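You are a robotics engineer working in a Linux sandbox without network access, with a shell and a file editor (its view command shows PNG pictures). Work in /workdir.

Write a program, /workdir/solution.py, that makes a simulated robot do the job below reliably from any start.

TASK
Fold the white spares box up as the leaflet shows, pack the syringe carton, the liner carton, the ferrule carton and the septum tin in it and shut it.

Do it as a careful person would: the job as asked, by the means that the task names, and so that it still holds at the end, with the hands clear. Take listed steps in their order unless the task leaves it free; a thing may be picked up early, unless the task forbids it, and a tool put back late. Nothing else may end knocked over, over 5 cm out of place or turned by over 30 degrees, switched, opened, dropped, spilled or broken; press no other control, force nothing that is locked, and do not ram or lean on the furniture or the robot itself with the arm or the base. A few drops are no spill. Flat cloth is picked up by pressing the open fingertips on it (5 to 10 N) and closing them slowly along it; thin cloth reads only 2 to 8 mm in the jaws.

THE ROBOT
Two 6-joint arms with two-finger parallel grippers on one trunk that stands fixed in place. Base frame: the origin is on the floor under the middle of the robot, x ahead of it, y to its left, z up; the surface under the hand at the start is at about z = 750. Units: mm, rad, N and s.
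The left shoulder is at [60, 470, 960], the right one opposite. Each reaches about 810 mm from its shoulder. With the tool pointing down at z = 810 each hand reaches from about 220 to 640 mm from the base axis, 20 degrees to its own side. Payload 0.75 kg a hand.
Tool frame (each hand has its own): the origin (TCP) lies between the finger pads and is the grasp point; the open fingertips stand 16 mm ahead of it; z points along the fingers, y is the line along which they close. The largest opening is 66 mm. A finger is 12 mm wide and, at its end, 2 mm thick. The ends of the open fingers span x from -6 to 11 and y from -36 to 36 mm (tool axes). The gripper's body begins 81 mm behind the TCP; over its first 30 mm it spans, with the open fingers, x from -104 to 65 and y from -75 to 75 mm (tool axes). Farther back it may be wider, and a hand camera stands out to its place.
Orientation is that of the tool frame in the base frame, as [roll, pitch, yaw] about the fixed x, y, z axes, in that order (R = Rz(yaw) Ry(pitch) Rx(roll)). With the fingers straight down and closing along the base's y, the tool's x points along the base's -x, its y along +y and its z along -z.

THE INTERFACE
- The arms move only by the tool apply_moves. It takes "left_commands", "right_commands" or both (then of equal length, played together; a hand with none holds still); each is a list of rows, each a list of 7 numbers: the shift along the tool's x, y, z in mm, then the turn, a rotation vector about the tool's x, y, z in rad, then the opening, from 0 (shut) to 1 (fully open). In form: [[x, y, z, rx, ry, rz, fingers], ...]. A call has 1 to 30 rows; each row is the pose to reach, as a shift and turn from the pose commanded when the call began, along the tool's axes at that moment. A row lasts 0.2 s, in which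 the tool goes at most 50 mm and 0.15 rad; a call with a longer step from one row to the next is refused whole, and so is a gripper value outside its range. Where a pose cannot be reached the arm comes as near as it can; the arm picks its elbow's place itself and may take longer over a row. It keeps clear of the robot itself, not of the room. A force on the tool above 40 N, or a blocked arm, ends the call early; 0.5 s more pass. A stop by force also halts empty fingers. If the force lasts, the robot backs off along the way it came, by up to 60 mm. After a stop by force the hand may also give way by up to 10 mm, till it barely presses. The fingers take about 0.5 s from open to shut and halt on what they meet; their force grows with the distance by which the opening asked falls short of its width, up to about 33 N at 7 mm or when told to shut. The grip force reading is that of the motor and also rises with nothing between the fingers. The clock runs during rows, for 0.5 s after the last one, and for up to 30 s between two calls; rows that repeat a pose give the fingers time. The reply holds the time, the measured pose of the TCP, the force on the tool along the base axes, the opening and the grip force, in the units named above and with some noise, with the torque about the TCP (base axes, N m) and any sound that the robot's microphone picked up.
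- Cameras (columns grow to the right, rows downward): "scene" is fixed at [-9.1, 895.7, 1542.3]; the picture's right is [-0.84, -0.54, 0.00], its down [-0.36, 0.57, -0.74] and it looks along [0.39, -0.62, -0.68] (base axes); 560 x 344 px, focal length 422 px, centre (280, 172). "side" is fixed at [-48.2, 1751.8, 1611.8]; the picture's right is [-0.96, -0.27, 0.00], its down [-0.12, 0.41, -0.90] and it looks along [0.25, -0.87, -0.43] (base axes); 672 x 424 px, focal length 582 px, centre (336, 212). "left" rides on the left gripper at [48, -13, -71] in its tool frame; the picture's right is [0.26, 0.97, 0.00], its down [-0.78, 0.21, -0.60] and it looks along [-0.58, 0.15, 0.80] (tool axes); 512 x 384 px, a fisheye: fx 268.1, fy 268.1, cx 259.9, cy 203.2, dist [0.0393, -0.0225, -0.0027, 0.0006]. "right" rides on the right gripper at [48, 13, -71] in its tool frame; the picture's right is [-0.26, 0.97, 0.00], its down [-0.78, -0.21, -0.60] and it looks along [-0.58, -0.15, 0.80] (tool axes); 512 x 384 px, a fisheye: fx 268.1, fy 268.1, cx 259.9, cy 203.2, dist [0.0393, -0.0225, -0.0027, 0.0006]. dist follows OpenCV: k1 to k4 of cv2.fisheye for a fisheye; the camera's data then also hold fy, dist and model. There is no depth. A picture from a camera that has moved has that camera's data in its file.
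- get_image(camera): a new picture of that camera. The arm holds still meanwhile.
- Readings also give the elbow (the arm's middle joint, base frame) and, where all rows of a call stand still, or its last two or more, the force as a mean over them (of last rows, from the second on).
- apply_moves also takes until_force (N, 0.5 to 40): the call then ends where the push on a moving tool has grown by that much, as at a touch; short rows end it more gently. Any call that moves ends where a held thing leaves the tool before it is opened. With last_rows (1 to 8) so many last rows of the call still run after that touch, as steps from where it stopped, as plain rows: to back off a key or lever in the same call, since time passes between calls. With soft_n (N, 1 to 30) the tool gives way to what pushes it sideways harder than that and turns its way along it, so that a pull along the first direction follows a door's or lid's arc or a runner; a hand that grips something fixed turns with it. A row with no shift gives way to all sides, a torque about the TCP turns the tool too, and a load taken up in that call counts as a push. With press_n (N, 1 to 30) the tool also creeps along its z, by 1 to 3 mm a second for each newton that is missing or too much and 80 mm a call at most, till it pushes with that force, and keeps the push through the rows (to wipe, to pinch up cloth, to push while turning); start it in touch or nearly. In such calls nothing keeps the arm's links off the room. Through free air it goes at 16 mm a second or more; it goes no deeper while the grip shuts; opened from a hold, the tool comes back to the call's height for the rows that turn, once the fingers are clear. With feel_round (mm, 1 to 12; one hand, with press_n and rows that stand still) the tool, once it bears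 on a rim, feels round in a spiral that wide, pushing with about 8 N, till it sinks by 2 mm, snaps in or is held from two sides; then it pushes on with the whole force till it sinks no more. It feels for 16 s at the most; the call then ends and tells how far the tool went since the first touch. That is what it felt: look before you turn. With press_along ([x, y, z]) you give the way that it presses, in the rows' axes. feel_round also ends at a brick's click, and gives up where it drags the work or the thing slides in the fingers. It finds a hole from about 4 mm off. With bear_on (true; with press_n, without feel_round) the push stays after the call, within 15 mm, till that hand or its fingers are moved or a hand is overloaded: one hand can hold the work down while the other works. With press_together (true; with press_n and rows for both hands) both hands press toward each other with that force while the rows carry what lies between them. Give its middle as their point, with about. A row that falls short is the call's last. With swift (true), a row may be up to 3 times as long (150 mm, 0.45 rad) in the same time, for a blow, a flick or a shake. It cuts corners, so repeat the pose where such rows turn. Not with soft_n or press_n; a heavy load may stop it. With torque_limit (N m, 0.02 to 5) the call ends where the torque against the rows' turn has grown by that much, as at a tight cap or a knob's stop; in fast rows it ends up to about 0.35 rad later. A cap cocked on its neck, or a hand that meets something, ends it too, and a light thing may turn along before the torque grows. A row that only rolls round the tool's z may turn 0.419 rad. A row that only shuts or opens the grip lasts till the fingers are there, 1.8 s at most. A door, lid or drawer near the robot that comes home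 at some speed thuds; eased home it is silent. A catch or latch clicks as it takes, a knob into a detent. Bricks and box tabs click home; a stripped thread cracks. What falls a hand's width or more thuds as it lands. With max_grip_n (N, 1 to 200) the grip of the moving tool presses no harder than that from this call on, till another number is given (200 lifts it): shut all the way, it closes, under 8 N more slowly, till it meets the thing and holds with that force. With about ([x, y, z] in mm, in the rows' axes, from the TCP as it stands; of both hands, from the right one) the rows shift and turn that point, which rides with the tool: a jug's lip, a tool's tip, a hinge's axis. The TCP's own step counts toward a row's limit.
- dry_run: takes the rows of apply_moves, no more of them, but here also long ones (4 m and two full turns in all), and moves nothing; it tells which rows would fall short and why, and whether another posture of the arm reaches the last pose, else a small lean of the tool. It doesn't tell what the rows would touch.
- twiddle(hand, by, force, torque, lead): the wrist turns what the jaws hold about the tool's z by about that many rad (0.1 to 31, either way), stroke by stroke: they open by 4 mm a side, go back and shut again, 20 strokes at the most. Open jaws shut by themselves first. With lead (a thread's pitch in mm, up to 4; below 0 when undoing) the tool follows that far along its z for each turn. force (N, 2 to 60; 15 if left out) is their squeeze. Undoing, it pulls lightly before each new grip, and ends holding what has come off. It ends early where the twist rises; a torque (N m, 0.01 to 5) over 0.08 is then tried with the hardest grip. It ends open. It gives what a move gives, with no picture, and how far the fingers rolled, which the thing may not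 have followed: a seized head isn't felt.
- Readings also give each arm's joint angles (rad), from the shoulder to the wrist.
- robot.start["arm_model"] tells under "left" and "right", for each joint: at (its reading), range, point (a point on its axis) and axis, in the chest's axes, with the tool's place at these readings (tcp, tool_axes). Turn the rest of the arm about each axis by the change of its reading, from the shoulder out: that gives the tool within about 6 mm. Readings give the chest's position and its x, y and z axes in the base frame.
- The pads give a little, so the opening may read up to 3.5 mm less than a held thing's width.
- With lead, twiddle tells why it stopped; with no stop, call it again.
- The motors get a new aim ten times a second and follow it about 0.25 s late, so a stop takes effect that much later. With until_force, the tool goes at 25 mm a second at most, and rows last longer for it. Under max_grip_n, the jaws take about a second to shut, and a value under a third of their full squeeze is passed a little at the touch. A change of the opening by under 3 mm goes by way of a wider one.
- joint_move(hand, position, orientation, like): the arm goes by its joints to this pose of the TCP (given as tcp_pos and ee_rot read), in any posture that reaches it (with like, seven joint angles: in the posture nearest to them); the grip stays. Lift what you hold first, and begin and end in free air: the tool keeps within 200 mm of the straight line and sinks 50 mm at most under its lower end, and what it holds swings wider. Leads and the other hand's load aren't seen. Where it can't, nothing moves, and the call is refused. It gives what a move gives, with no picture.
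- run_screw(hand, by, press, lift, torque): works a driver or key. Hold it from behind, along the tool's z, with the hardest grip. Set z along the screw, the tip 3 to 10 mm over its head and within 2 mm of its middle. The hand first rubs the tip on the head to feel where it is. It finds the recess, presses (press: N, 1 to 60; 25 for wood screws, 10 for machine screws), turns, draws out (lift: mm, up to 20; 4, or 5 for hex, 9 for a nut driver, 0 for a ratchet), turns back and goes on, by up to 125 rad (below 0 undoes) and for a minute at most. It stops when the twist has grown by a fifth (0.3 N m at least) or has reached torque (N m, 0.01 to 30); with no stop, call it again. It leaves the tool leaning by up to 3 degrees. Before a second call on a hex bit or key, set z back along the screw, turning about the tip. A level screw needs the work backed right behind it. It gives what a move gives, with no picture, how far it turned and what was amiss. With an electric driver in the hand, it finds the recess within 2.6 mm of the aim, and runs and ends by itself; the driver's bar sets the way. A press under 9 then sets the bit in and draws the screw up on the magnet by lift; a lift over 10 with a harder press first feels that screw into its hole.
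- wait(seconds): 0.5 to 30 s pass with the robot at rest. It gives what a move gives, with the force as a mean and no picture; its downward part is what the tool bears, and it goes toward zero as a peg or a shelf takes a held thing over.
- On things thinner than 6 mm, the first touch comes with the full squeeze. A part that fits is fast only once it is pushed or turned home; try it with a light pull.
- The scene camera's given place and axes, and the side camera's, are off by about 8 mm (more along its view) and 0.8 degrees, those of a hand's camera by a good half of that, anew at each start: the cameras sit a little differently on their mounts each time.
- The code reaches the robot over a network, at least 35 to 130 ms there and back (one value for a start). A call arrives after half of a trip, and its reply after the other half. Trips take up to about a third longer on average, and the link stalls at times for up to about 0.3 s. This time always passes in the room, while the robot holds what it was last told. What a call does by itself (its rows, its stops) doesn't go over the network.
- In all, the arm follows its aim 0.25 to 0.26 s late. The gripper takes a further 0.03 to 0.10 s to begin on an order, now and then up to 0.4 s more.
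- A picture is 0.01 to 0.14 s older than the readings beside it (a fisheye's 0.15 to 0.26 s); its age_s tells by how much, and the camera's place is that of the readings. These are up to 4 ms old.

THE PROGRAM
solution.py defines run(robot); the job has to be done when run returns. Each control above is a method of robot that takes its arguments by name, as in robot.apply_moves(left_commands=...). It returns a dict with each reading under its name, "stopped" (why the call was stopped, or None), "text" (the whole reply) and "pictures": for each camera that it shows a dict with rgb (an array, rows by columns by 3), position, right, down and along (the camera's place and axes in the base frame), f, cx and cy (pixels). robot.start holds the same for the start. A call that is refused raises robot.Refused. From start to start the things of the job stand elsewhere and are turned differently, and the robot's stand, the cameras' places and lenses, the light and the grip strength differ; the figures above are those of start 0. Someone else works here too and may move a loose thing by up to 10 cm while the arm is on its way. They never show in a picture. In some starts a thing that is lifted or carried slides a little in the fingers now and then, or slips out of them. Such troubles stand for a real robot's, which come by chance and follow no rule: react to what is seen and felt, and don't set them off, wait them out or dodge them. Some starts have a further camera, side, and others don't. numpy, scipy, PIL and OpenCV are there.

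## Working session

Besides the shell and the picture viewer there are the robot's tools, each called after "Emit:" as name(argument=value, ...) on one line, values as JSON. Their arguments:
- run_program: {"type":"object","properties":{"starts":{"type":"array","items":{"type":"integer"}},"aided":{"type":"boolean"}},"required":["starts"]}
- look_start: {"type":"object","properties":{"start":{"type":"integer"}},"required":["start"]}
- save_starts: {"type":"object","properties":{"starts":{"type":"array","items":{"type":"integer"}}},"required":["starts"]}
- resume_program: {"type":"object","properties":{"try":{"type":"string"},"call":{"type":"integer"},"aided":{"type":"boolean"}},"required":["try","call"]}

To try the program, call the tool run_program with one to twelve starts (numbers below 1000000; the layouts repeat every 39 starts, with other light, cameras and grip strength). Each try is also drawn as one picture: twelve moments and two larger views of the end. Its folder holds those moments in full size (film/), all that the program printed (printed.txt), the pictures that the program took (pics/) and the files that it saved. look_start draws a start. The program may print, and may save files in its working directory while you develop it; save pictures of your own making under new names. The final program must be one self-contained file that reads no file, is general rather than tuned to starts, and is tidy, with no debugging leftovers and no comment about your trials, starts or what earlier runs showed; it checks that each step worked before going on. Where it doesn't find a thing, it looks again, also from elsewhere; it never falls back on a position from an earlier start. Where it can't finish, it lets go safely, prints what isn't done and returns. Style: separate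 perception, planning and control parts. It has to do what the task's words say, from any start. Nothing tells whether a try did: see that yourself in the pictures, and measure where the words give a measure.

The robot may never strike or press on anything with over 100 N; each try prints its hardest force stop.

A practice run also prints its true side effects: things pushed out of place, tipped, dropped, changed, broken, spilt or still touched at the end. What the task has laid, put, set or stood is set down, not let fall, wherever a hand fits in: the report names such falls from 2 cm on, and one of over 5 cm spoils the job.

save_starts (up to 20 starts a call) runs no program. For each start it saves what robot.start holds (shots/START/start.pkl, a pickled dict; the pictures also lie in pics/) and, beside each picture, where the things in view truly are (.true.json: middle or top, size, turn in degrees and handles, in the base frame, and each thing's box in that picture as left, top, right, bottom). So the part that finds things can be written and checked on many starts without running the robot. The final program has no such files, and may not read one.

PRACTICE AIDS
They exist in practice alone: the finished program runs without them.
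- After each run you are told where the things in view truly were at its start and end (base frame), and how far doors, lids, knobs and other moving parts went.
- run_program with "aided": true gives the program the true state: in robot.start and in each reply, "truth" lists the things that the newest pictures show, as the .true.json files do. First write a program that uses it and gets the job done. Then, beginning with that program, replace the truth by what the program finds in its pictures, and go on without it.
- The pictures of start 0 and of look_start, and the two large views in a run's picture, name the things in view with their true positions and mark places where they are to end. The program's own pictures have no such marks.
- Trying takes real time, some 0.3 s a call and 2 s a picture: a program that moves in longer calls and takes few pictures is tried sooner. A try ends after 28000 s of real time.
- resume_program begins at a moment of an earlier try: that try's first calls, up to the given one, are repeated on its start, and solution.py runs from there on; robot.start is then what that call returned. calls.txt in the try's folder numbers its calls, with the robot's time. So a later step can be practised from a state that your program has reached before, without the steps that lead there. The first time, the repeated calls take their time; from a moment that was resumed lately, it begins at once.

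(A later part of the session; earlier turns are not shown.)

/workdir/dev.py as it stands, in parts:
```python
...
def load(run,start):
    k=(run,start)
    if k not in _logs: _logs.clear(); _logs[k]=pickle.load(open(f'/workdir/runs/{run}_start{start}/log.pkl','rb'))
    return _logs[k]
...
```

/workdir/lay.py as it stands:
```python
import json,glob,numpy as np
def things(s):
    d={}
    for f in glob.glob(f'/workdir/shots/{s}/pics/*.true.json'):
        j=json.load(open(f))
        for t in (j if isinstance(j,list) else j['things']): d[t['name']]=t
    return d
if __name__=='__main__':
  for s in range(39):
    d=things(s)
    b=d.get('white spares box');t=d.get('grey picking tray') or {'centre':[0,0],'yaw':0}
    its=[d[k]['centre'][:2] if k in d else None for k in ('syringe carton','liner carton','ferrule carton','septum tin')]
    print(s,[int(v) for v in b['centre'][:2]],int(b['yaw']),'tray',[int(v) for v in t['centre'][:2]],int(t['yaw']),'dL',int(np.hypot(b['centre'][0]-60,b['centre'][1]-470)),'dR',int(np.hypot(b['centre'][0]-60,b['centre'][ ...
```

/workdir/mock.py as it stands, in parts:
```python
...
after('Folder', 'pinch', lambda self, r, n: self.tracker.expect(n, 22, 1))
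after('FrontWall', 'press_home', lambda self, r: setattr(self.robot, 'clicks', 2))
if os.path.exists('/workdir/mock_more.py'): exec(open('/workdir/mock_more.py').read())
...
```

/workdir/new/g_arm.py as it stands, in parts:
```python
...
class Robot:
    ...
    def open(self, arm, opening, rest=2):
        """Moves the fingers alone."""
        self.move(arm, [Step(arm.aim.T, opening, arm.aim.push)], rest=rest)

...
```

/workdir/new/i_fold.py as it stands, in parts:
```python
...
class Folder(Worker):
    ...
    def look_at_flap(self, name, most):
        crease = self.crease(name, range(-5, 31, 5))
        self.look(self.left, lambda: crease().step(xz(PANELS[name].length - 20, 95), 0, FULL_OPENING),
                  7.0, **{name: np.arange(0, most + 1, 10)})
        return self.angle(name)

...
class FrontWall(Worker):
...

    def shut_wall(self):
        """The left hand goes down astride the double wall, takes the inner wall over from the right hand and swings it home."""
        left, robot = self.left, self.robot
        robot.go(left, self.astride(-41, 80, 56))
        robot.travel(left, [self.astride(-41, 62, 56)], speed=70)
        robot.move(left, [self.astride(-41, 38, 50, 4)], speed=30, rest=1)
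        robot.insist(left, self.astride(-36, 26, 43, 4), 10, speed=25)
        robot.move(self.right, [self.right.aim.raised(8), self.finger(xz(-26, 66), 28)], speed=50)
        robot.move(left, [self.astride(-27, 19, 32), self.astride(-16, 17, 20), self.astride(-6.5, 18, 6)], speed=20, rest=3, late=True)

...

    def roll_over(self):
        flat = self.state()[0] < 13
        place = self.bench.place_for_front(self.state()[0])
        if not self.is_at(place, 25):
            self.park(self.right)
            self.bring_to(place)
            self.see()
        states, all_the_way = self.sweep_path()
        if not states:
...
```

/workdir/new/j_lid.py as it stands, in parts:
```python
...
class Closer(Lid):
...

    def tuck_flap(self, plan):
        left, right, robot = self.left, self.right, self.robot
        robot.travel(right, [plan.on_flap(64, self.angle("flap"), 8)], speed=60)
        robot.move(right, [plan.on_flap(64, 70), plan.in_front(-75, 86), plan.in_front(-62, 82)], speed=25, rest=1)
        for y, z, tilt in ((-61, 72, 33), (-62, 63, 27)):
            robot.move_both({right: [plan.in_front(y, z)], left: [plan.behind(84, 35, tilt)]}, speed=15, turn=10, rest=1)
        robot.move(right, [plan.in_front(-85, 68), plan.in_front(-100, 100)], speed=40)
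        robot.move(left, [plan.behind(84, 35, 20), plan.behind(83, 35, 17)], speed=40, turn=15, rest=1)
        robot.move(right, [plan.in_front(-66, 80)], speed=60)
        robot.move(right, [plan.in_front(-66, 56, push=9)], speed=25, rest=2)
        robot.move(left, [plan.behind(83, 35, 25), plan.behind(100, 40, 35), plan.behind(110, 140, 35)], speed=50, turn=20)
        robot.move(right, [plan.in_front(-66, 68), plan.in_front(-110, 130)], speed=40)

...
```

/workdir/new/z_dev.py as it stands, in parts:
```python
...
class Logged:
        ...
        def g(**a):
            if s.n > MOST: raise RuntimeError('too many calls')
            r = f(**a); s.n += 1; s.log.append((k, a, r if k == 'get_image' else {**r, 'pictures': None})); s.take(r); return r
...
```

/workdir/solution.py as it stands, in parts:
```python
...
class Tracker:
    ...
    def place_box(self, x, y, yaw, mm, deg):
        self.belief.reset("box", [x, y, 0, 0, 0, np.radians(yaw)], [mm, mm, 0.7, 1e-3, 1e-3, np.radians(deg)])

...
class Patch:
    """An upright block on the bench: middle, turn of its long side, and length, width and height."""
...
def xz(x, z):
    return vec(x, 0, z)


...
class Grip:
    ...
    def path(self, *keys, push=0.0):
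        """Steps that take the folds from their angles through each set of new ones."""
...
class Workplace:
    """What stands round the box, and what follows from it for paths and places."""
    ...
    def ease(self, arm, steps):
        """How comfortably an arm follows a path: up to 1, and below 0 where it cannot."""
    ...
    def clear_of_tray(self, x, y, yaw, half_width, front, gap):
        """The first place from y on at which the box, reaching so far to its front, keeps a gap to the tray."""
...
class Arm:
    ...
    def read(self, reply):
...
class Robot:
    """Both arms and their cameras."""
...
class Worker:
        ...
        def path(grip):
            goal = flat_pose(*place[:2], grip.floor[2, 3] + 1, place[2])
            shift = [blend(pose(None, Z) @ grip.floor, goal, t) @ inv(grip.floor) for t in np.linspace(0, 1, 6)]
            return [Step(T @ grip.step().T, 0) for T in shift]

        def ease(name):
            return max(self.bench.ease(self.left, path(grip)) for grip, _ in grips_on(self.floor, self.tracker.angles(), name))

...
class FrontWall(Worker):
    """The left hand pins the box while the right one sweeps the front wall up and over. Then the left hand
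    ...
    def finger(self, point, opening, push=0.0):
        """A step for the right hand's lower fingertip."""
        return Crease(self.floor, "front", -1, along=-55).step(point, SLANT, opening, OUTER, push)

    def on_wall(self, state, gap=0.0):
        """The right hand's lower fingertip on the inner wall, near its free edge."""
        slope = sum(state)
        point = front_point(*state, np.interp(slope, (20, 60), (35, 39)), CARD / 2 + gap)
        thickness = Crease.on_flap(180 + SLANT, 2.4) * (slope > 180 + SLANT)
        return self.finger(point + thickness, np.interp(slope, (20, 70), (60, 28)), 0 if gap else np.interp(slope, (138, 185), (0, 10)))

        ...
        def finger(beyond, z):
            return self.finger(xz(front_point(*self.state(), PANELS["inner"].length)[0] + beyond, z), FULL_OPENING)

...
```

```bash
cd /workdir; for s in 313 316 319 321 323 325 334 339 341 343 345; do echo "== $s"; SKIP=go W=140 HIDE='sl rf lb rb lf sr b l' ./tq 094 $s 200 520 | grep -E "^[0-9]+ (roll_over|insist|shut_wall|press_hom|beside)" | sed -E 's/@[^ ]* ?//; s/STOP.*/STOP/; s/heard: (a )?//; s/roll_over/ro/; s/shut_wall/sw/; s/press_hom/ph/; s/insist/in/; s/beside/be/; s/  +/ /g; s/ $//' | awk 'NR>1{sub(/^[0-9]+ /,"")} NF>1{printf "%s | ", $0}' | cut -c1-1150; echo; done
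```

```text
== 313
269 ro R(-54,-32,63 w26 F12) f89 t70 i25 | in i26 | sw L(49,-66,62 w56 F4) t95 i18 | sw L(47,-67,40 w51 F9) t94 i26 | in L(47,-66,25 w43 F6) t97 i38 | in L(49,-67,28 w43 F3) i36 | sw R(-57,-48,73 w28 F-6) i35 | sw L(49,-80,22 w18 g30 F6) f89 t87 i78 | ph L(47,-80,28 w14 g25 F-4) t74 i97 | be L(49,-82,23 w14 g15 F7) i98 | ph R(-55,-48,58 w27 F11) | be L(49,-83,23 w9 g20 F7) f90 t70 i109 | be L(49,-83,22 w11 F-0) | ph R(-55,-47,58 w26 F16) t69 | be i110 | be i109 | ph t70 | ph R(-55,-48,58 w25 F23) | ph i108 | be L(49,-83,22 w9 g19 F1) i109 | ro R(-56,-114,106 w28 F-7) i110 | 

== 316
285 ro R(-55,-29,71 w26 F15) f93 t41 i48 | in i49 | in f92 i50 | in R(-55,-28,68 w26 F15) t40 i53 | sw L(55,-61,70 w54 F16) R(-46,-31,62 w25 F12) t34 i70 | sw L(49,-69,49 w50 F24) f91 t32 i77 | in L(47,-68,22 w44 F7) R(-49,-32,58 w26 F11) f89 t57 i83 | in L(46,-65,24 w44 F2) i79 | in L(48,-66,29 w43 F4) i76 | sw R(-55,-44,80 w28 F-6) f87 t59 i75 | sw L(43,-84,17 w8 g20 F8) f90 t63 i117 | be L(44,-84,16 w12 g2 F6) t61 i115 | ph R(-54,-46,62 w27 F10) | be L(44,-84,15 w8 g20 F7) t62 i118 | be L(44,-83,15 w12 F0) i115 | ph t63 i113 | be L(44,-84,15 w8 g21 F-0) t72 i108 | be L(44,-84,15 w11 F0) i107 | ph R(-54,-46,59 w26 F15) t75 i104 | be L(44,-84,15 w9 g18 F-0) t77 i103 | be L(45,-84,15 w12 F-1) t80 i99 click, click | ro R(-55,-110,115 w28 F-5) | 

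== 319
313 ro R(-54,-28,70 w27 F12) f92 t41 i49 | in t42 i51 | in R(-54,-29,66 w26 F14) t41 i55 | in i57 | sw L(48,-66,59 w56 F4) R(-57,-30,60 w26 F12) f91 t43 i63 | sw L(47,-65,36 w51 F6) f89 t61 i62 | in L(46,-65,24 w43 F6) R(-57,-31,58 w26 F12) i75 | in t62 i74 | sw L(47,-68,26 w44 F3) R(-57,-45,81 w28 F-6) f87 t65 i71 | sw L(45,-80,18 w8 g18 F4) f90 t70 i110 | be L(46,-82,17 w12 g2 F5) t68 i108 | ph R(-55,-47,62 w27 F12) t69 i107 | be L(46,-82,17 w9 g16 F4) t72 i109 | be L(46,-82,16 w12 F2) i107 | ph t78 i101 | be L(46,-82,16 w9 g13 F3) t80 click, click | ro R(-55,-109,115 w28 F-6) i100 | 

== 321
409 ro R(-54,-29,68 w27 F14) f93 t44 i42 | in i45 | in i46 | in R(-54,-29,65 w26 F17) i48 | sw L(48,-69,62 w56 F4) R(-55,-30,61 w27 F14) i55 | sw L(48,-70,52 w50 F21) R(-55,-31,58 w27 F13) f91 t35 i71 | in L(49,-69,50 w44 g2 F29) t36 i76 | in L(47,-65,16 w43 F5) R(-55,-32,54 w26 F12) f88 t66 i78 | sw R(-56,-47,74 w28 F-6) f87 t67 i73 | sw L(47,-80,19 w8 g18 F2) f90 t68 i112 | be L(48,-80,18 w12 g2 F3) t66 i110 | ph R(-53,-49,59 w27 F13) t67 i109 | be L(48,-80,16 w8 g22 F3) t71 | be L(48,-80,16 w12 F1) t72 i107 | ph t78 i101 | be L(49,-80,16 w9 g21 F2) t79 | be L(49,-80,16 w12 F2) t80 i99 click, click | ph R(-53,-48,57 w26 F18) | ro R(-56,-114,108 w28 F-6) | 

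== 323
455 ro R(-56,-29,69 w26 F16) f92 t40 i50 | in i52 | in t41 i53 | in R(-55,-29,65 w26 F16) t39 i58 | sw L(48,-68,61 w56 F4) R(-56,-30,60 w26 F12) f91 t40 i67 | sw L(47,-64,36 w50 F5) f89 t55 i69 | in L(47,-65,27 w43 F8) i82 | sw R(-53,-46,81 w28 F-6) f88 t56 | sw L(47,-81,19 w9 g17 F7) f90 t71 i109 | be L(47,-81,18 w12 g2 F4) t67 | ph R(-52,-47,61 w27 F12) t69 i108 | be L(47,-81,17 w8 g16 F6) i111 | be L(48,-81,16 w12 F2) i110 | be L(47,-81,15 w9 g16 F2) R(-52,-46,61 w26 F17) i111 | be L(47,-81,15 w12 F3) t73 i106 | ph t80 i99 click, click | ro R(-53,-112,114 w28 F-5) | 

== 325
233 ro R(-55,-29,74 w28 F19) f92 t39 i50 | in t40 i51 | in i52 | sw L(49,-65,57 w55 F4) R(-49,-30,65 w27 F15) f91 t37 i70 | sw L(47,-68,39 w50 F7) R(-49,-30,63 w27 F14) f89 t57 i68 | in L(48,-67,26 w43 F8) t59 i81 | sw L(47,-71,25 w43 F5) R(-57,-47,74 w29 F-6) f87 t58 i78 | sw L(47,-83,21 w8 g19 F6) f90 t63 i117 | be t59 i120 | ph L(47,-84,18 w9 g3 F5) R(-56,-46,64 w27 F13) t63 i117 | be L(47,-83,18 w11 F3) t64 i112 | ph t69 i108 | be L(47,-84,17 w8 g24 F4) t72 | be L(47,-84,16 w11 F3) t76 i103 | ph R(-55,-46,62 w27 F18) t80 i99 click, click | ro R(-58,-112,107 w29 F-4) | 

== 334
289 ro R(-56,-29,73 w27 F19) f93 t50 i34 | in i37 | in R(-56,-28,69 w26 F18) t49 i41 | sw L(49,-66,61 w56 F4) R(-57,-29,66 w26 F17) t50 i48 | sw L(46,-68,52 w50 F22) R(-56,-30,63 w26 F16) f91 t39 i65 | in L(46,-68,50 w47 F1) R(-56,-30,62 w27 F1) f90 t45 i64 STOP | ro R(-57,-29,59 w27 F10) f89 t49 i61 | sw L(52,-61,59 w55 F4) R(-54,-29,58 w27 F10) f88 t55 i56 | sw L(47,-67,40 w50 F8) f89 t52 i68 | in L(45,-69,28 w44 F6) f88 i83 | in L(48,-67,26 w43 F3) t53 i82 | sw R(-57,-47,77 w28 F-5) t54 | sw L(45,-86,23 w8 g18 F6) f90 t59 i120 | be L(46,-86,22 w12 g2 F5) t56 i118 | ph R(-56,-48,62 w27 F13) t58 i117 | be L(47,-86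,21 w8 g22 F8) t60 i120 | be L(46,-85,20 w12 F5) i116 | ph t63 i113 | be L(47,-86,20 w8 g20 F4) t65 i115 | be L(46,-86,20 w12 F4) t67 i110 | ph R(-56,-47,60 w26 F18) t70 i108 | be L(46,-86,19 w8 g19 F5) t72 | be L(46,-86,18 w11 F3) t77 i102 | ph t81 i98 click, click | ro R(-58,-112,111 w28 F-5) | 

== 339
350 ro R(-53,-28,79 w27 F20) f97 t51 i19 | in i20 | in t52 i22 | sw L(48,-67,64 w56 F7) f96 i26 | sw L(50,-65,62 w52 g3 F36) R(-54,-26,73 w26 F19) t44 i39 | in L(50,-64,62 w46 F4) R(-53,-25,73 w27 F3) t46 i37 STOP | ro R(-54,-26,72 w27 F16) f92 t39 i52 | in t40 | in i54 | sw L(48,-66,61 w55 F4) R(-55,-27,62 w26 F14) t38 i68 f91 | sw L(46,-64,37 w50 F5) R(-55,-28,59 w26 F15) f88 t64 i59 | in L(46,-65,25 w43 F6) t65 i72 | in t66 i73 | sw L(47,-70,25 w43 F4) R(-56,-45,79 w28 F-7) f87 t70 i67 | sw L(45,-81,18 w8 g17 F4) f90 t71 i109 | be L(46,-82,17 w11 g2 F4) t66 i111 | ph R(-54,-46,63 w27 F13) t72 i106 | be L(45,-82,15 w9 g14 F4) t73 i107 | be L(45,-82,15 w12 F4) t74 i105 | ph t78 i101 | be L(45,-82,15 w8 g18 F4) t80 click, click | ro R(-55,-111,114 w28 F-5) i100 | 

== 341
366 ro R(-54,-31,60 w26 F10) f89 t83 i18 | in R(-54,-32,56 w26 F10) f88 t89 | in f87 t90 i17 | in f86 t91 i15 | in f87 i14 | sw L(49,-67,60 w56 F3) R(-59,-30,55 w27 F6) f88 t89 i21 | sw L(46,-68,45 w51 F16) t87 i28 | in L(46,-69,26 w43 F6) f89 t97 i34 | in L(48,-66,26 w44 g3 F4) f88 t96 i36 | sw R(-59,-47,74 w28 F-6) | sw L(48,-79,21 w21 g20 F5) f89 i65 | ph L(47,-79,25 w19 g17 F-6) t89 i74 | be L(48,-81,22 w19 g16 F8) i75 | ph R(-58,-48,57 w27 F10) t88 | be i76 | be t87 i77 | ph R(-57,-48,56 w25 F18) | ph R(-57,-48,55 w24 F25) i78 | ro L(48,-84,22 w17 g21 F7) R(-59,-113,107 w28 F-6) t82 i84 | ro R(-53,-32,62 w27 F14) f79 t60 i50 | in f80 t59 | in f81 t57 i52 | in f82 t56 i53 | sw L(48,-66,60 w55 F4) t53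 i56 | sw L(47,-66,52 w53 g5 F23) R(-55,-31,60 w25 F13) f84 t40 i70 | in L(48,-69,52 w52 g4 F2) R(-55,-30,61 w27 F0) f83 t44 i66 STOP | ro R(-54,-31,63 w26 F14) f77 t60 i50 | in f78 t58 i52 | sw L(49,-66,60 w56 F3) t56 i54 | sw L(48,-68,54 w53 g5 F26) t52 i59 | in L(51,-67,55 w51 g2 F4) R(-52,-31,63 w27 F-0) t51 i60 STOP | ro R(-54,-31,62 w26 F14) f76 t60 i51 | in f77 | in f78 t58 i53 | sw L(48,-67,58 w56 F3) t55 i55 | sw L(47,-68,54

== 343
264 ro R(-55,-28,74 w27 F17) f94 t48 i30 | in i32 | in R(-54,-28,71 w26 F18) i35 | sw L(55,-62,73 w54 F19) R(-45,-30,65 w25 F14) f93 t44 i49 | sw L(52,-65,54 w51 g2 F31) f92 t36 i64 | in L(52,-65,53 w48 F3) R(-48,-29,63 w28 F1) t35 i66 STOP | ro R(-55,-30,60 w27 F10) f86 t45 i63 | in i64 | in R(-55,-29,58 w26 F12) f88 t46 i65 | sw L(50,-66,57 w55 F4) f88 t56 i55 | sw L(45,-66,36 w50 F7) R(-58,-28,56 w26 F10) i71 | in L(44,-67,24 w45 g3 F6) t57 i82 | in L(49,-67,26 w46 F4) t59 i78 | sw R(-55,-46,81 w28 F-5) i77 | sw L(44,-83,17 w8 g22 F4) f90 t63 i117 | be L(45,-84,17 w12 g2 F6) t61 i115 | ph R(-52,-47,62 w27 F12) t62 i114 | be L(45,-84,16 w8 g23 F7) t64 i116 | be L(46,-83,16 w12 F5) i114 | ph t67 i111 | be L(46,-84,16 w9 g17 F6) t68 i112 | be L(46,-85,16 w13 g8 F5) t70 i105 | ph R(-52,-46,60 w26 F17) t69 i106 | be L(46,-86,16 w8 g19 F9) t71 i109 | be L(46,-86,16 w12 F4) t75 i104 | ph t78 i101 | be L(46,-86,16 w9 g20 F4) t80 i100 | be L(45,-86,16 w11 F4) t81 i98 click, click | ph R(-51,-47,58 w25 F24) t84 i95 | ro R(-52,-111,114 w28 F-6) t85 | 

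== 345
288 ro R(-55,-28,73 w28 F16) f92 t42 i48 | in i49 | in i52 | sw L(48,-65,58 w56 F4) R(-58,-29,64 w27 F14) f91 t39 i69 | sw L(47,-66,37 w51 F6) f89 t59 i66 | in L(46,-65,25 w43 F6) R(-59,-29,62 w27 F15) i79 | in t60 i80 | in f88 t62 i77 | sw L(47,-71,26 w43 F3) R(-63,-46,73 w29 F-6) f87 t63 i72 | sw L(46,-82,17 w9 g19 F5) f90 t67 i113 | be L(46,-82,17 w15 g2 F4) t61 i110 | ph L(47,-81,16 w12 g4 F3) R(-62,-44,64 w28 F13) t69 i106 | be L(47,-82,16 w9 g20 F6) t72 i108 | be L(47,-82,15 w11 F3) i106 | ph t80 i99 click, click | ro R(-61,-112,106 w29 F-5) | 
```

```bash
cd /workdir; for a in "323 697 728" "334 591 654" "316 562 584"; do echo "== $a"; SKIP='go jump' W=120 HIDE='sl rf lb rb lf sr f t i' ./tq 094 $a | grep -v THING | sed -E 's/tuck_flap/tf/; s/ w6[56]//g'; done; for s in 316 319 323 325 334 339 343 345; do echo -n "$s: "; grep -o " w[lr]=[0-9]*" runs/094_start$s/more.txt | awk -F= '$2>83{printf "%s=%s", $1,$2}' | cut -c1-110; echo; done
```

```text
== 323 697 728
698 SEE close l 24 0.86 d(5,1,y-0)
701 tip_lid R(-2,-101,41 F5) @389,215,0,y-3 
702 tip_lid R(0,-87,41 F5) 
704 tip_lid L(3,72,65 F-0) @390,212,2,y-4 b91 l32
705 tip_lid L(3,62,58 F-6) l60
706 tip_lid R(1,-130,105 F-7) @389,209,0,y-4 l59
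707 tf L(5,60,62 F-2) R(2,-90,116 F1) l55 fl59
708 tf R(0,-63,82 F5) b88 l60 fl101
709 tf L(5,56,61 F2) R(0,-63,69 F3) b91 l62 fl109
710 tf R(0,-64,58 F3) l67 fl110
711 tf L(6,53,63 F7) R(2,-103,93 F-10) @392,205,0,y-4 l64 fl50
712 tf L(11,55,64 F31) R(7,-109,90 F-10) @396,204,0,y-4 b88 l70 fl33
713 tf L(15,56,64 F0) R(11,-84,58 F2) @400,207,0,y-4 b91 l69 fl87 STOP (right hand): force at 40 N (the r
Trying again to shut the lid: stopped in row 4 (right hand): the force on the tool passed its limit at 40 N (the reading
714 let_go L(18,53,74 F-8) b88 l72 fl83
715 let_go fl82
716 let_go L(15,67,129 F-8) 
717 let_go R(12,-79,86 F-6) b84 l66 fl77
719 let_go R(11,-113,128 F-5) b72 l50 fl59
726 SEE is_shut l 16 0.78 d(4,10,y-0) b66/72?!! l20/39!! fl55/58 lb95/90?!! rb97/90?!! wr98/92!!
== 334 591 654
592 SEE close l 29 0.95 d(7,1,y-1)
595 tip_lid L(-3,-20,216 F-0) R(-1,-100,41 F6) @374,218,0,y-8 
596 tip_lid R(-1,-87,40 F4) 
598 tip_lid L(2,72,65 F-7) wr90 b91 l35
599 tip_lid L(2,61,57 F-5) l62 fl55
600 tip_lid R(4,-129,103 F-7) 
601 tf R(-1,-88,116 F3) l61
602 tf R(1,-63,84 F4) @376,221,0,y-9 b86 l70 fl100
603 tf L(2,59,56 F-4) R(1,-63,71 F6) l75 fl107
604 tf R(2,-64,60 F4) b88 l78 fl113
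605 tf L(3,56,55 F-5) R(2,-99,104 F-7) b86 l79 fl93
606 tf L(5,52,55 F16) @377,216,0,y-9 b88 l82 fl94
607 tf R(1,-68,82 F9) b89 l81 fl95
608 tf L(8,58,55 F4) R(4,-62,82 F3) @381,220,0,y-9 b87 l83 fl92 STOP (right hand): force at 40 N (the r
Trying again to shut the lid: stopped in row 8 (right hand): the force on the tool passed its limit at 40 N (the reading
609 let_go L(12,56,62 F-7) fl93
611 let_go L(9,71,118 F-9) 
612 let_go R(6,-57,106 F-6) l82
614 let_go R(7,-94,146 F-6) wl95
622 SEE is_shut l 23 0.92 d(7,-0,y-1) b86/87? l83/82 fl98/93!! lb95/89!! rb96/89?!!
624 press_dow L(2,-56,79 F5) R(44,-603,211 F-1) @385,217,0,y-9 fl94 wl96 STOP (left hand): force at 40 N (the re
Trying again to shut the lid: stopped in row 16 (left hand): the force on the tool passed its limit at 40 N (the reading
625 let_go L(3,-57,87 F-8) fl93 wl95
627 let_go L(2,-57,148 F-8) 
628 let_go R(44,-603,215 F2) 
635 SEE is_shut l 27 0.90 d(6,-1,y-1) b86/87? l83/82 fl98/93!! lb95/89!! rb96/89?!!
637 press_dow L(2,-56,80 F6) @388,213,0,y-9 fl95 wl96 STOP (left hand): force at 41 N (the re
Trying again to shut the lid: stopped in row 16 (left hand): the force on the tool passed its limit at 41 N (the reading
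638 let_go L(4,-57,88 F-7) fl93 wl95
640 let_go L(3,-56,146 F-7) 
641 let_go R(40,-594,213 F-3) 
647 SEE is_shut l 24 0.81 d(7,3,y-1) b90/87? l79/82 fl98/93!! lb95/89!! rb96/89?!!
649 press_dow L(-1,-54,53 F6) R(37,-595,211 F2) l93 fl87 wl93
650 press_dow L(-1,-56,130 F-7) 
654 SEE is_shut l 23 0.92 d(6,1,y-0) b90/87? l91/93 fl88/87 lf84/90!! lb95/90!! rb96/89?!!
STATE shut call 654 1336s cpu 111 real 1637
DONE
== 316 562 584
564 tip_lid R(-0,-100,42 F4) @392,216,0,y-2 
565 tip_lid R(0,-87,42 F4) 
567 tip_lid L(2,71,65 F2) b91 l36
568 tip_lid L(2,62,56 F-6) l63
569 tip_lid R(-0,-129,105 F-7) @392,213,0,y-2 l62
570 tf R(0,-88,118 F2) 
571 tf R(3,-64,82 F5) @394,218,0,y-2 b86 l72 fl99
572 tf L(3,59,55 F-3) R(4,-63,71 F6) b87 l75 fl106
573 tf L(3,56,54 F-3) R(3,-64,61 F4) b89 l78 fl110
574 tf R(1,-99,105 F-6) @394,215,0,y-2 b87 l80 fl93
575 tf L(3,52,48 F6) b89 l89 fl91
576 tf R(-0,-66,79 F4) 
577 tf R(1,-64,59 F10) b88 l93 fl87
578 tf L(-0,83,156 F-8) l94 fl86
579 tf R(1,-109,135 F-6) @393,212,0,y-2 
584 SEE is_shut l 21 0.93 d(-2,-3,y-1) b88/88? l93/94 fl88/86 lb96/90?!! rb96/90?!!
STATE shut call 584 1243s cpu 125 real 1657
DONE
316:  wl=88 wl=153 wl=94 wl=91 wr=88 wr=149 wr=94 wr=89

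319:  wl=88 wl=153 wl=94 wl=92 wr=88 wr=153 wr=154 wr=94 wr=92 wl=91

323:  wl=88 wl=151 wl=94 wl=90 wr=89 wr=154 wr=94 wr=92 wl=92 wl=160 wl=94 wr=99 wr=153 wr=96 wr=92 wr=91 wr=90 wr=

325:  wl=88 wl=153 wl=154 wl=93 wl=92 wr=89 wr=153 wr=94 wr=91 wl=91

334:  wl=88 wl=156 wl=93 wr=88 wr=152 wr=93 wr=91 wr=90 wl=95 wl=96 wl=95 wl=96 wl=95 wl=93

339:  wl=88 wl=153 wl=94 wl=91 wr=88 wr=157 wr=95 wr=94

343:  wl=88 wl=152 wl=93 wl=91 wr=88 wr=150 wr=94 wr=90 wr=89

345:  wl=89 wl=152 wl=93 wl=91 wr=89 wr=155 wr=156 wr=93 wl=90
```

```bash
cd /workdir; SKIP='go jump let_go pin_box' W=125 HIDE='sl rf lf sr f t i' ./tq 094 321 436 520 | sed -E 's/ w6[56]//g' | head -70
```

```text
437 SEE look_at_ear l 30 0.94 d(-1,-0,y0) lb84/84
442 SEE take l 30 0.96 d(-2,1,y0) i95/99!!
443 take L(-55,82,40 w26 F6) R(-56,-68,50 w0 g25 F10) @387,233,0,y-9 
444 take L(-55,82,40 w2 g33 F4) 
445 roll L(-77,42,38 w2 g33 F14) lb158
447 roll L(-53,74,39 w2 g33 F-8) lb95
448 release L(-52,75,40 w22 F-5) lb94
449 release L(-54,75,99 w22 F-8) 
451 SEE look_at_ear l 29 0.97 d(-2,-0,y-0) lb94/94
453 SEE look_at_ear l 21 0.96 d(-2,-0,y-0) i95/99!! rb81/81
455 SEE take l 16 0.97 d(-2,-1,y-0) i94/99!!
456 take L(54,84,39 w26 F5) 
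457 take L(54,84,38 w2 g32 F8) rb80
458 roll L(77,42,38 w2 g33 F6) rb158
460 roll L(53,74,38 w2 g33 F-7) rb96
461 release L(54,75,40 w22 F-5) rb94
462 release L(55,74,100 w22 F-8) 
464 SEE look_at_ear l 20 0.94 d(-1,-0,y-0) i94/99!! rb94/94
466 SEE look_at_flap l 13 0.97 d(-1,-1,y-1) i94/99!! fl-0/0
467 pinch L(0,305,10 F5) 
468 pinch L(-2,305,3 F16) 
470 pinch L(-2,305,3 F23) 
477 pinch L(-1,304,2 w59 g16 F25) fl1
478 pinch L(-2,297,20 w54 F16) fl42
479 pinch L(1,311,61 F-6) fl18
481 SEE look_at_flap l 12 0.93 d(-2,-0,y0) i94/99!! fl20/18
483 fork L(-0,316,14 w45 F4) R(-55,-65,49 w0 g26 F7) 
484 fork L(3,319,7 w22 F4) @388,230,1,y-10 fl15
485 fork L(-4,296,24 w8 g20 F-2) R(-56,-67,43 w0 g26 F6) @381,211,1,y-9 fl39
486 grip_anew fl41
487 grip_anew L(-5,292,24 w0 g26 F-2) @378,187,0,y-9 fl17 lb93
Trying again to raise the back wall: no hold on flap
497 SEE see l 40 0.98 d(-1,-2,y0) i94/99!! b-0/0 l-2/-0? fl20/17?
499 SEE see l 40 0.95 d(-2,-2,y0) i93/99!! b-1/0 l0/-0? fl17/17?
501 SEE take l 28 0.97 d(-4,-1,y0) t85/80!! i94/99!!
502 take L(90,-0,39 w26 F4) R(-57,-55,78 w20 F2) 
503 take L(89,0,38 w2 g33 F2) 
504 slide L(102,48,43 w2 g33 F-5) @394,224,4,y-5 
505 release L(93,-0,43 w22 F-4) R(-73,-94,77 w20 F2) @394,224,1,y-5 
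506 release L(94,0,105 w22 F-6) 
508 SEE slide l 26 0.92 d(-2,-0,y-0) t84/80!! i95/99!!
513 SEE look_at_flap l 12 0.89 d(-2,0,y-0) i95/99!! fl-4/17!!
514 pinch L(1,306,11 F5) R(-56,-67,48 w0 g26 F8) 
515 pinch L(-3,305,2 F14) 
517 pinch L(-3,305,2 F20) 
```

```bash
cd /workdir; SKIP='go jump let_go pin_box release take' W=105 HIDE='sl rf lf sr f t i lb rb' ./tq 094 321 520 703 | sed -E 's/ w6[56]//g; s/ [ti][0-9]+\/[0-9]+\??!!//g; s/R\([^)]*\) //' | grep -v "pinch L([^)]*) $" | head -75; KEEPR='s/xxx//' W=170 ./tr 094 323 704 712 | cut -d'|' -f2 | tr '\n' ';'; grep -o " s[lr]=[0-9]*" runs/094_start323/more.txt | tail -6 | tr '\n' ' '
```

```text
520 pinch L(-3,305,1 F21) @394,224,0,y-5 
526 pinch L(-3,302,0 w57 g13 F25) l2 fl18
527 pinch L(-2,296,17 w51 F20) l0 fl19
530 SEE look_at_flap l 11 0.85 d(-3,0,y0) fl23/19!!
532 fork L(1,311,13 w46 F4) 
533 fork L(2,315,8 w23 F3) @394,218,1,y-6 
534 fork L(-4,296,23 w7 g16 F-2) @390,203,1,y-5 fl41
535 grip_anew fl39
536 grip_anew L(-6,294,23 w4 g33 F0) @390,193,1,y-5 fl29
537 grip_anew L(-6,294,23 w0 g26 F-3) fl20
Trying again to raise the back wall: no hold on flap
547 SEE see l 40 1.00 d(-1,-1,y-0) b0/-0 l-2/0? fl23/20?
549 SEE see l 40 0.95 d(-1,-1,y-0) b-0/-0 l-1/0? fl17/20?
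551 SEE take l 28 0.96 d(-3,-2,y0)
554 slide L(94,35,42 w2 g33 F-4) @395,226,1,y-5 
558 SEE slide l 26 0.92 d(-4,-0,y-0)
563 SEE look_at_flap l 11 0.89 d(-3,1,y-0) fl24/20!!
565 fork L(2,313,16 w46 F5) 
566 fork L(1,315,7 w22 F4) @394,223,0,y-5 
567 fork L(-2,300,23 w8 g19 F0) @392,212,1,y-5 fl43
568 grip_anew L(-4,294,22 w8 g16 F-1) @391,202,1,y-5 fl38
570 grip_anew L(-5,292,22 w0 g23 F-2) @390,194,0,y-5 fl21
Trying again to raise the back wall: no hold on flap
580 SEE see l 39 0.97 d(-1,-1,y0) b0/0 l-2/-0? fl23/20?
582 SEE see l 41 0.96 d(-1,-1,y0) b0/0 l-2/-0? fl17/20?
584 SEE take l 29 0.99 d(-3,-1,y0)
587 slide L(94,37,44 w2 g33 F-4) @395,227,5,y-5 fl20
591 SEE slide l 26 0.95 d(-2,0,y-0)
596 SEE look_at_flap l 11 0.93 d(-2,-0,y-0) fl24/20
598 fork L(-1,312,16 w46 F5) @395,228,0,y-5 
599 fork L(0,315,6 w23 F2) @395,223,0,y-5 fl18
600 fork L(1,302,32 w4 g33 F11) fl61
601 grip_anew L(-0,293,30 w5 g33 F8) @394,212,1,y-5 l1 fl56
602 grip_anew @394,209,2,y-5 l0 fl53
603 grip_anew fl49
604 lift_by_f L(-1,196,197 w2 g33 F-8) @391,171,25,y-5 b7 l8 fl58
605 lift_by_f L(0,-15,207 w2 g33 F-4) @390,134,5,y-6 b12 l86 fl23
606 wait b11 l87 fl22
607 lift_by_f L(0,201,203 w2 g32 F6) @395,199,16,y-6 l43 fl26
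611 SEE see l 39 0.94 d(-2,-2,y-0) b0/-1 l34/43?!! fl28/26
613 SEE see l 42 0.93 d(-2,-2,y-0) b-1/-1 l35/43?!! fl28/26
Trouble in back: could not raise the back wall
621 SEE look_at_ear l 26 0.92 d(-2,-0,y0) l33/43?!! lb93/92
623 SEE look_at_ear l 16 0.87 d(-1,-0,y0) l33/43?!! rb93/93
625 SEE take l 20 0.83 d(-3,-2,y1) l33/43?!!
628 slide L(88,37,43 w2 g33 F-6) @394,225,2,y-5 b0
632 SEE slide l 18 0.84 d(-3,-0,y0) l33/43?!!
637 SEE look_at_flap l 7 0.93 d(-5,2,y-0) fl27/26
639 fork L(1,314,15 w46 F5) l28 fl41
640 fork L(0,313,7 w23 F5) l25 fl35
641 fork L(-6,293,18 w0 g26 F-4) l27 fl39
Trying again to raise the back wall: no hold on flap
651 SEE see l 40 0.91 d(-0,-0,y-0) f94/90!! b-1/-0? l33/33? fl34/31
653 SEE see l 42 0.91 d(-1,-0,y-0) f95/90!! b-1/-0? l33/33? fl33/31
658 SEE look_at_flap l 6 0.81 d(-2,0,y-0) f95/90!! fl31/30
660 fork L(1,311,15 w46 F5) @393,212,1,y-5 l9 fl93
661 fork L(0,312,7 w23 F4) l6 fl82
662 fork L(-7,294,13 w0 g25 F-6) l12 fl80
Trying again to raise the back wall: no hold on flap
672 SEE see l 41 0.95 d(-1,-1,y1) f101/90!! b-1/-0? l16/17? fl46/45
674 SEE see l 41 0.92 d(-1,-1,y0) f102/90!! b-1/-2 l16/17? fl48/45?
676 SEE take l 20 0.88 d(-3,-1,y1) f101/90!!
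679 slide L(89,41,42 w2 g33 F-6) @393,224,6,y-5 l17 fl45 b-1
683 SEE slide l 21 0.93 d(-3,-1,y-0) f101/90!!
688 SEE look_at_flap l 11 0.85 d(-1,-0,y-0) f100/90!! fl45/45
690 fork L(2,304,22 w39 F4) @393,224,0,y-5 b0 fl44 l9
691 fork L(2,303,13 w15 g4 F5) @394,230,8,y-6 l1 fl54
692 fork L(-8,295,13 w2 g33 F-1) @391,229,2,y-4 l4 fl73
693 lift_by_f L(0,195,189 w2 g33 F-9) @393,233,11,y-5 l52 fl25
694 lift_by_f L(-1,-14,203 w2 g33 F-2) @386,136,17,y-5 b8 l88 fl14
696 lift_by_f L(-1,199,193 w2 g33 F5) @388,202,23,y-6 l38 fl26
700 SEE see l 17 0.72 d(8,6,y0) f103/90!! b46/-2!! l3/39?!! fl26/26
702 SEE see l 16 0.65 d(6,7,y0) f102/90!! b44/-2!! l4/39?!! fl27/26
STATE back call 702 1408s cpu 216 real 1829
 390,212,2,y-4 b=91 l=32 ; 390,211,0,y-4 l=60 ; 389,209,0,y-4 l=59 ; 390,207,0,y-4 l=55 fl=59 ; 390,209,0,y-4 b=88 l=60 fl=101 ; 390,209,0,y-4 b=91 l=62 fl=109 ; 390,209,0,y-4 l=67 fl=110 ; 392,205,0,y-4 l=64 fl=50 ; 396,204,0,y-4 b=88 l=70 fl=33 ; sl=91  sl=89  sr=90  sr=89  sr=90  sr=91 
```

```bash
cd /workdir; grep -h "THING\|BENCH\|PICK" runs/094_start339/more.txt | head -8; sed -n '/^class Patch/,/^class Shot/p' new/e_bench.py | head -60; cat sees.sh | head -20
```

```text
BENCH edge 227 tray [ 460. -116.] 64.0 ([462.0, -119.0, 756.0], 153.0)
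536 THING syri [505. -40.] y155 w30 m1.2 [3. 0.] z764 tilt0 [ 135. -261.]
536 THING line [ 459. -107.] y150 w36 m0.5 [2. 0.] z763 tilt0 [  94. -331.]
536 THING ferr [ 392. -167.] y157 w36 m1.0 [2. 1.] z763 tilt0 [  31. -397.]
536 THING sept [ 469. -207.] y161 w44 m0.2 [1. 0.] z764 tilt0 [ 111. -431.]
class Patch:
    """An upright block on the bench: middle, turn of its long side, and length, width and height."""

    def __init__(self, middle, yaw, size, base=0.0):
        self.middle, self.yaw, self.size, self.base = vec(*middle[:2]), yaw, vec(*size), base

    @property
    def pose(self):
        return flat_pose(*self.middle, TABLE_Z + self.base, self.yaw)

    def corners(self):
        return apply(self.pose, [(a * self.size[0] / 2, b * self.size[1] / 2, 0) for a in (-1, 1) for b in (-1, 1)])

    def beyond(self, points):
        """How far points lie beyond each of the four sides."""
        local = apply(inv(self.pose), points)[:, :2]
        return np.c_[local, -local] - np.tile(self.size[:2], 2) / 2

    def gap(self, other):
        """The distance between two outlines; below zero where they overlap."""
        return max(self.beyond(other.corners()).min(0).max(), other.beyond(self.corners()).min(0).max())

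    def holds(self, other, margin=0.0):
        return self.beyond(other.corners()).max() <= -margin

    def distance(self, points):
        """About how far points keep from the block; below zero inside it."""
        return np.maximum(self.beyond(points).max(1), points[:, 2] - TABLE_Z - self.base - self.size[2])

    def outline(self, is_round):
        """Points round the foot and round the top."""
        if is_round:
            angles = np.arange(0, 360, 15.0)
            foot = apply(self.pose, np.c_[cos(angles), sin(angles), 0 * angles] * self.size[0] / 2)
        else:
            foot = self.corners()
        return np.vstack([foot, foot + self.size[2] * Z])

    def at(self, middle, yaw, base):
        return Patch(middle, yaw, self.size, base)


class Shot:
#!/bin/bash
# wrong looks of a batch
for f in /workdir/runs/$1_start*/more.txt; do s=$(echo $f | sed 's/.*start//; s/\/.*//'); awk -v s=$s '/ SEE /{bad=0; for(i=1;i<=NF;i++){ if(match($i,/^[a-z]+-?[0-9]+\/-?[0-9]+!!$/)){split($i,p,"/"); gsub(/[a-z]/,"",p[1]); d=p[1]-p[2]; if(d>'${2:-12}'||d<-'${2:-12}')bad=1} if(match($i,/^d\(/)){split($i,q,/[(,y)]/); if(q[2]^2+q[3]^2>81)bad=1}} if(bad||$5=="FAIL")print s,$0}' $f; done | sed -E 's/ SEE look</ /; s/ at [0-9]+,[0-9]+,y-?[0-9]+//' | cut -c1-${W:-125}
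```

```bash
cd /workdir; cat > ft.py <<'EOF'
import re,sys,glob
for d in sorted(glob.glob(f'runs/{sys.argv[1]}_start*')):
    ang={}; out={}; name=None; prev=None; inpinch=False; top=0
    for line in open(d+'/more.txt'):
        m=re.match(r'(\d+) \d+s (\S+) (.*)\| (\S*)(.*)',line)
        if not m:
            s=re.match(r'\d+ SEE look<look_at_flap.* (sl|sr|fl)(-?\d+)/(-?\d+)',line)
            if s:
                c=re.findall(r' (sl|sr|fl)(-?\d+)/(-?\d+)',line)[-1]; name=c[0]
                if prev in('pinch',): out.setdefault(name,[]).append(f'P{top}>{c[2]}({c[1]})')
                prev='see'
            continue
        n,fn,hands,bx,rest=m.groups(); fn=fn.split('<')[0]; before=dict(ang); ang.update({k:int(v) for k,v in re.findall(r'(\w+)=(-?\d+)',rest)})
        if fn=='pinch':
            if prev!='pinch': top=0
            top=max(top,ang.get(name,0)); prev='pinch'
        if fn=='fork':
            cnt=cnt+1 if prev=='fork' else 1; prev='fork'
            if cnt==1: a0=ang.get(name,0)
            w=re.search(r'L\([^)]* w(\S+) g(\d+)',hands)
            if cnt==3 and w: out.setdefault(name,[]).append(f'F{a0}>{ang.get(name)}w{float(w.group(1)):.0f}g{w.group(2)}')
        if fn=='grip_anew':
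            w=re.search(r'L\([^)]* w(\S+) g(\d+)',hands)
            if w: out[name].append(f'a{float(w.group(1)):.0f}')
    print(d[-3:],' | '.join(k+' '+' '.join(v[:11]) for k,v in out.items()))
EOF
python3 ft.py 094 | cut -c1-420; python3 ft.py 089 | cut -c1-300
```

```text
313 sr P36>15(17) P52>22(24) F22>52w8g21 a8 a8 a8 F26>74w2g33 | sl P42>19(21) F19>44w8g14 a6 a7 a0 F24>59w5g23 a6 a0 F29>71w2g33 | fl P13>13(16) P63>28(25) F28>74w2g32
316 sr P37>16(17) P54>23(23) F23>73w2g29 | sl P4>4(2) P44>17(-5) P56>24(22) F24>50w7g11 a5 a4 a0 F27>66w4g28 | fl P15>15(18) P27>27(31) F27>74w2g29
319 sr P37>16(17) P23>23(24) F23>51w7g27 a8 a8 a8 F24>58w6g23 a0 F27>68w3g33 | sl P11>11(17) P50>21(19) P56>24(22) F24>65w4g33 a7 a4 a5 | fl P16>16(22) F16>39w5g28 a0 P57>26(24) F26>71w3g33
321 sr P37>16(18) P54>23(24) F23>54w8g16 a8 a0 F26>54w8g14 a8 a7 a8 F28>73w2g34 F58>75w2g33 | sl P42>19(18) P57>25(24) F25>55w7g14 a5 a0 F29>68w3g33 | fl P42>18(20) F18>39w8g20 a7 a0 P19>19(23) F19>41w7g16 a6 a4 a0 F20>43w8g19 a8
323 sr P37>16(18) P21>21(21) F21>50w8g18 a9 a9 a0 F24>49w9g24 a10 a0 F22>61w5g24 a7 | sl P4>4(3) P45>21(24) F21>53w7g24 a0 F26>57w6g14 a6 a0 F29>57w7g21 a7 a7 a0 | fl P47>18(21) F18>73w2g24
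325 sr P37>16(18) P55>23(25) F23>64w4g33 a0 F26>74w2g33 | sl P41>19(21) F19>52w7g18 a5 a0 F27>65w3g33 | fl P7>7(8) P56>24(21) F24>74w2g33
331 sr P35>15(16) P22>22(23) F22>64w4g33 a8 a7 a0 F28>69w3g33 F54>74w2g34 | sl P41>15(18) P58>25(24) F25>71w2g33
334 sr P36>16(17) P19>19(20) F19>45w8g20 a8 a7 a0 F23>51w8g22 a8 a8 a8 F25>63w5g20 | sl P41>19(15) P56>24(22) F24>56w6g14 a5 a6 a6 | fl P16>16(19) P24>24(21) F24>72w2g33
339 sr P36>16(16) P21>21(22) F21>49w8g18 a8 a8 a8 F23>54w6g28 a0 F24>60w5g28 a0 F27>72w2g28 | sl P43>20(21) F20>51w7g19 a7 a0 F26>59w5g18 a0 F30>67w3g28 | fl P16>16(17) P62>28(23) F28>73w2g28
341 sr P37>16(18) P55>24(25) F24>47w9g21 a9 a0 F24>53w8g16 a8 a9 a0 F25>56w7g21 a8 | sl P12>12(13) P55>24(22) F24>54w7g14 a6 a6 a6 F28>53w7g21 a0 F29>64w4g21 a7 a6
343 sr P37>16(15) P55>23(24) F23>67w4g33 | sl P40>18(21) F18>44w8g14 a5 a0 F26>65w4g33 | fl P17>17(20) F17>53w4g33 a5 a5 a0 F24>71w2g33
345 sr P36>16(18) P54>23(25) F23>56w6g23 a6 a7 a8 F29>69w3g33 | sl P8>8(8) P9>9(8) P9>9(8) P51>21(23) F21>48w8g24 a7 a0 F23>66w3g33 | fl P12>12(10) P58>26(23) F26>75w2g33
234 sr P37>16(16) P54>23(24) F23>49w7g14 F24>52w7g11 F25>72w3g24 | sl P42>20(24) F20>46w8g14 F22>49w7g16 F24>46w8g10 F24>47w8g9
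236 sr P37>16(17) P18>18(18) P18>18(18) P56>25(25) F25>67w3g14 | sl P41>19(22) F19>60w4g19 | fl P14>14(17) P60>28(31) F28>74w2g33
240 
246 sr P11>11(14) P48>18(20) F18>46w8g14 F22>47w8g11 F23>55w6g11 F27>74w2g29 | sl P42>20(22) F20>53w6g16
250 sr P7>7(10) P44>21(23) F21>52w6g15 F25>49w8g9 F25>51w8g8 F26>26w28g0 F26>56w6g10 F28>72w2g23 F55>75w2g23 | sl P12>12(13) P54>23(21) F23>46w8g9 F23>56w5g14
252 sr P37>16(17) P20>20(21) F20>49w7g15 F23>50w8g10 F25>74w2g33 | sl P41>18(21) F18>50w6g16 F24>50w8g8 F25>54w7g10 F27>73w2g33
255 sr P38>17(18) P56>24(25) F24>50w8g9 F25>74w2g25 | sl P41>19(20) F19>46w7g18
258 
266 sr P37>16(17) P22>22(23) F22>58w5g13 | sl P43>20(21) F20>46w7g16 F23>55w6g14
268 sr P37>16(17) P20>20(21) F20>75w2g33 | sl P41>19(21) F19>18w0g26 F18>52w6g17
270 sr P37>16(18) P19>19(21) F19>74w2g33 | sl P12>12(14) P52>22(18) P59>26(24) F26>74w2g33
271 sr P38>16(18) P20>20(21) F20>48w8g16 F22>52w6g18 F25>51w8g9 F26>57w6g9 F29>74w2g28 | sl P41>19(21) F19>17w0g22 F17>20w0g22 F20>20w0g0
```

```bash
cd /workdir; cat fr.py; cat > f19.py <<'EOF'
import sys,pickle,numpy as np
sys.path.insert(0,'/workdir'); from lay import things
g={'__name__':'s'}; exec(open('solution.py').read(),g); globals().update({k:v for k,v in g.items() if k[0]!='_'})
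d=pickle.load(open('runs/094_start331/state_ears.pkl','rb'))
class L: start={**d['start'],'pictures':None}
R=Robot(L); b=Workplace(); R.tracker.belief.x,R.tracker.belief.P=d['x'],d['P']; b.edge,b.tray=d['edge'],Patch(*d['tray']); F=FrontWall(R,b)
print(b.edge,b.tray.middle,b.tray.yaw)
for front,gap,states in ((192,32,F.RISING[:4]),(192,12,F.RISING[:4]),(122,8,F.RISING[3:]+F.BENDING),(104,8,F.RISING[3:]+F.BENDING)):
  print('front',front,gap)
  for yaw in (-10,-20,-30,-40):
    row=''
    for x in (340,355,370,385,400):
        p=b.clear_of_tray(x,235,yaw,93,front,gap); R.tracker.place_box(*p,1,1)
        st=[F.on_wall(np.array(s)) for s in states]+([F.finger(xz(120,5),66)] if front>150 else [])
        row+=f"  ({x},{p[1]:.0f}) {min(b.ease(R.right,[s]) for s in st):5.2f}"
    print(yaw,row)
EOF
python3 f19.py
```

```text
from dev import *
from lay import things
rows=[]
for S in range(39):
    TH=things(S); b=TH['white spares box']; t=TH.get('grey picking tray')
    if not t: print(S,'no tray',b['centre']); continue
    st=pickle.load(open(f'shots/{S}/start.pkl','rb'))
    class Rb: start=st
    R=Robot(Rb); W=Workplace(); W.edge=180 if b['centre'][0]<388 else 231 if b['centre'][0]<440 else 281
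    W.tray=Patch(t['centre'],t['yaw']+90,(260,190,12)); c=W.tray.corners()
    fl=lambda p:flat_pose(p[0],p[1],750,p[2]); I=lambda p:tuple(int(round(float(v))) for v in p)
    p0=W.place_for_front(0); cr=Crease(fl(p0),'front',-1,along=-15)
    e0=W.ease(R.right,[cr.step(xz(119,0),SLANT,56,OUTER),cr.step(xz(102,0),SLANT,56,OUTER),cr.step(xz(90,3),SLANT,56,OUTER),cr.step(Crease.on_flap(30,97),SLANT,56,OUTER)])
    p1=W.place_for_front(30); cr=Crease(fl(p1),'front',-1,along=-55)
    e1=W.ease(R.right,[cr.step(xz(-32,87),SLANT,64,INNER),cr.step(xz(-41,60),SLANT,66,INNER),cr.step(xz(-27,50),SLANT,1)])
    p2=W.place_for_lid(); e2=W.ease(R.right,[Crease(fl(p2),'front',-1,along=-55).step(xz(-15,53),SLANT,.5)])
    p3=W.place_for_closing(); C=Closing(fl(p3),dict(back=35,lid=14)); e3=W.ease(R.right,[C.in_front(-62,56),C.in_front(-62,82),C.in_front(-86,42,45)]); e4=W.ease(R.left,C.pushing_up()+[C.behind(83,35,17)])
    rows.append((c[:,1].max(),S,W.edge,I(t['centre'][:2]),round(W.tray.yaw%180),I(p0),round(e0,2),I(p1),round(e1,2),I(p2),round(e2,2),I(p3),round(e3,2),round(e4,2)))
for r in sorted(rows,key=lambda r:-r[0]): print(round(r[0]),*r[1:])
224.08697568531153 [464.  12.] 72.0
front 192 32
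-10   (340,407) -2.00  (355,403) -2.00  (370,401) -2.00  (385,399) -2.00  (400,395) -2.00
-20   (340,329) -2.12  (355,369) -2.12  (370,411) -2.12  (385,415) -2.00  (400,409) -2.00
-30   (340,289) -2.12  (355,315) -2.12  (370,341) -2.12  (385,367) -2.12  (400,393) -2.00
-40   (340,273) -2.96  (355,291) -2.22  (370,309) -2.12  (385,327) -2.12  (400,343) -2.12
front 192 12
-10   (340,363) -1.33  (355,383) -2.00  (370,381) -2.00  (385,379) -2.00  (400,375) -2.00
-20   (340,271) -2.12  (355,311) -2.12  (370,353) -2.12  (385,393) -2.00  (400,389) -2.00
-30   (340,249) -2.12  (355,275) -2.12  (370,301) -2.12  (385,327) -2.12  (400,353) -2.12
-40   (340,241) -2.96  (355,259) -2.22  (370,277) -2.12  (385,295) -2.12  (400,313) -2.12
front 122 8
-10   (340,311) -2.00  (355,309) -2.00  (370,305) -2.00  (385,303) -2.00  (400,301) -2.00
-20   (340,259) -0.12  (355,299) -2.00  (370,321) -2.00  (385,315) -2.00  (400,311) -2.00
-30   (340,241) -0.12  (355,267) -2.00  (370,293) -2.00  (385,319) -2.00  (400,325) -2.00
-40   (340,235) -0.39  (355,253) -2.00  (370,271) -2.00  (385,289) -2.00  (400,307) -2.00
front 104 8
-10   (340,293) -2.00  (355,291) -2.00  (370,287) -2.00  (385,285) -2.00  (400,283) -2.00
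-20   (340,259) -0.12  (355,299) -2.00  (370,301) -2.00  (385,297) -2.00  (400,291) -2.00
-30   (340,241) -0.12  (355,267) -2.00  (370,293) -2.00  (385,311) -2.00  (400,307) -2.00
-40   (340,235) -0.39  (355,253) -2.00  (370,271) -2.00  (385,289) -2.00  (400,307) -2.00
```

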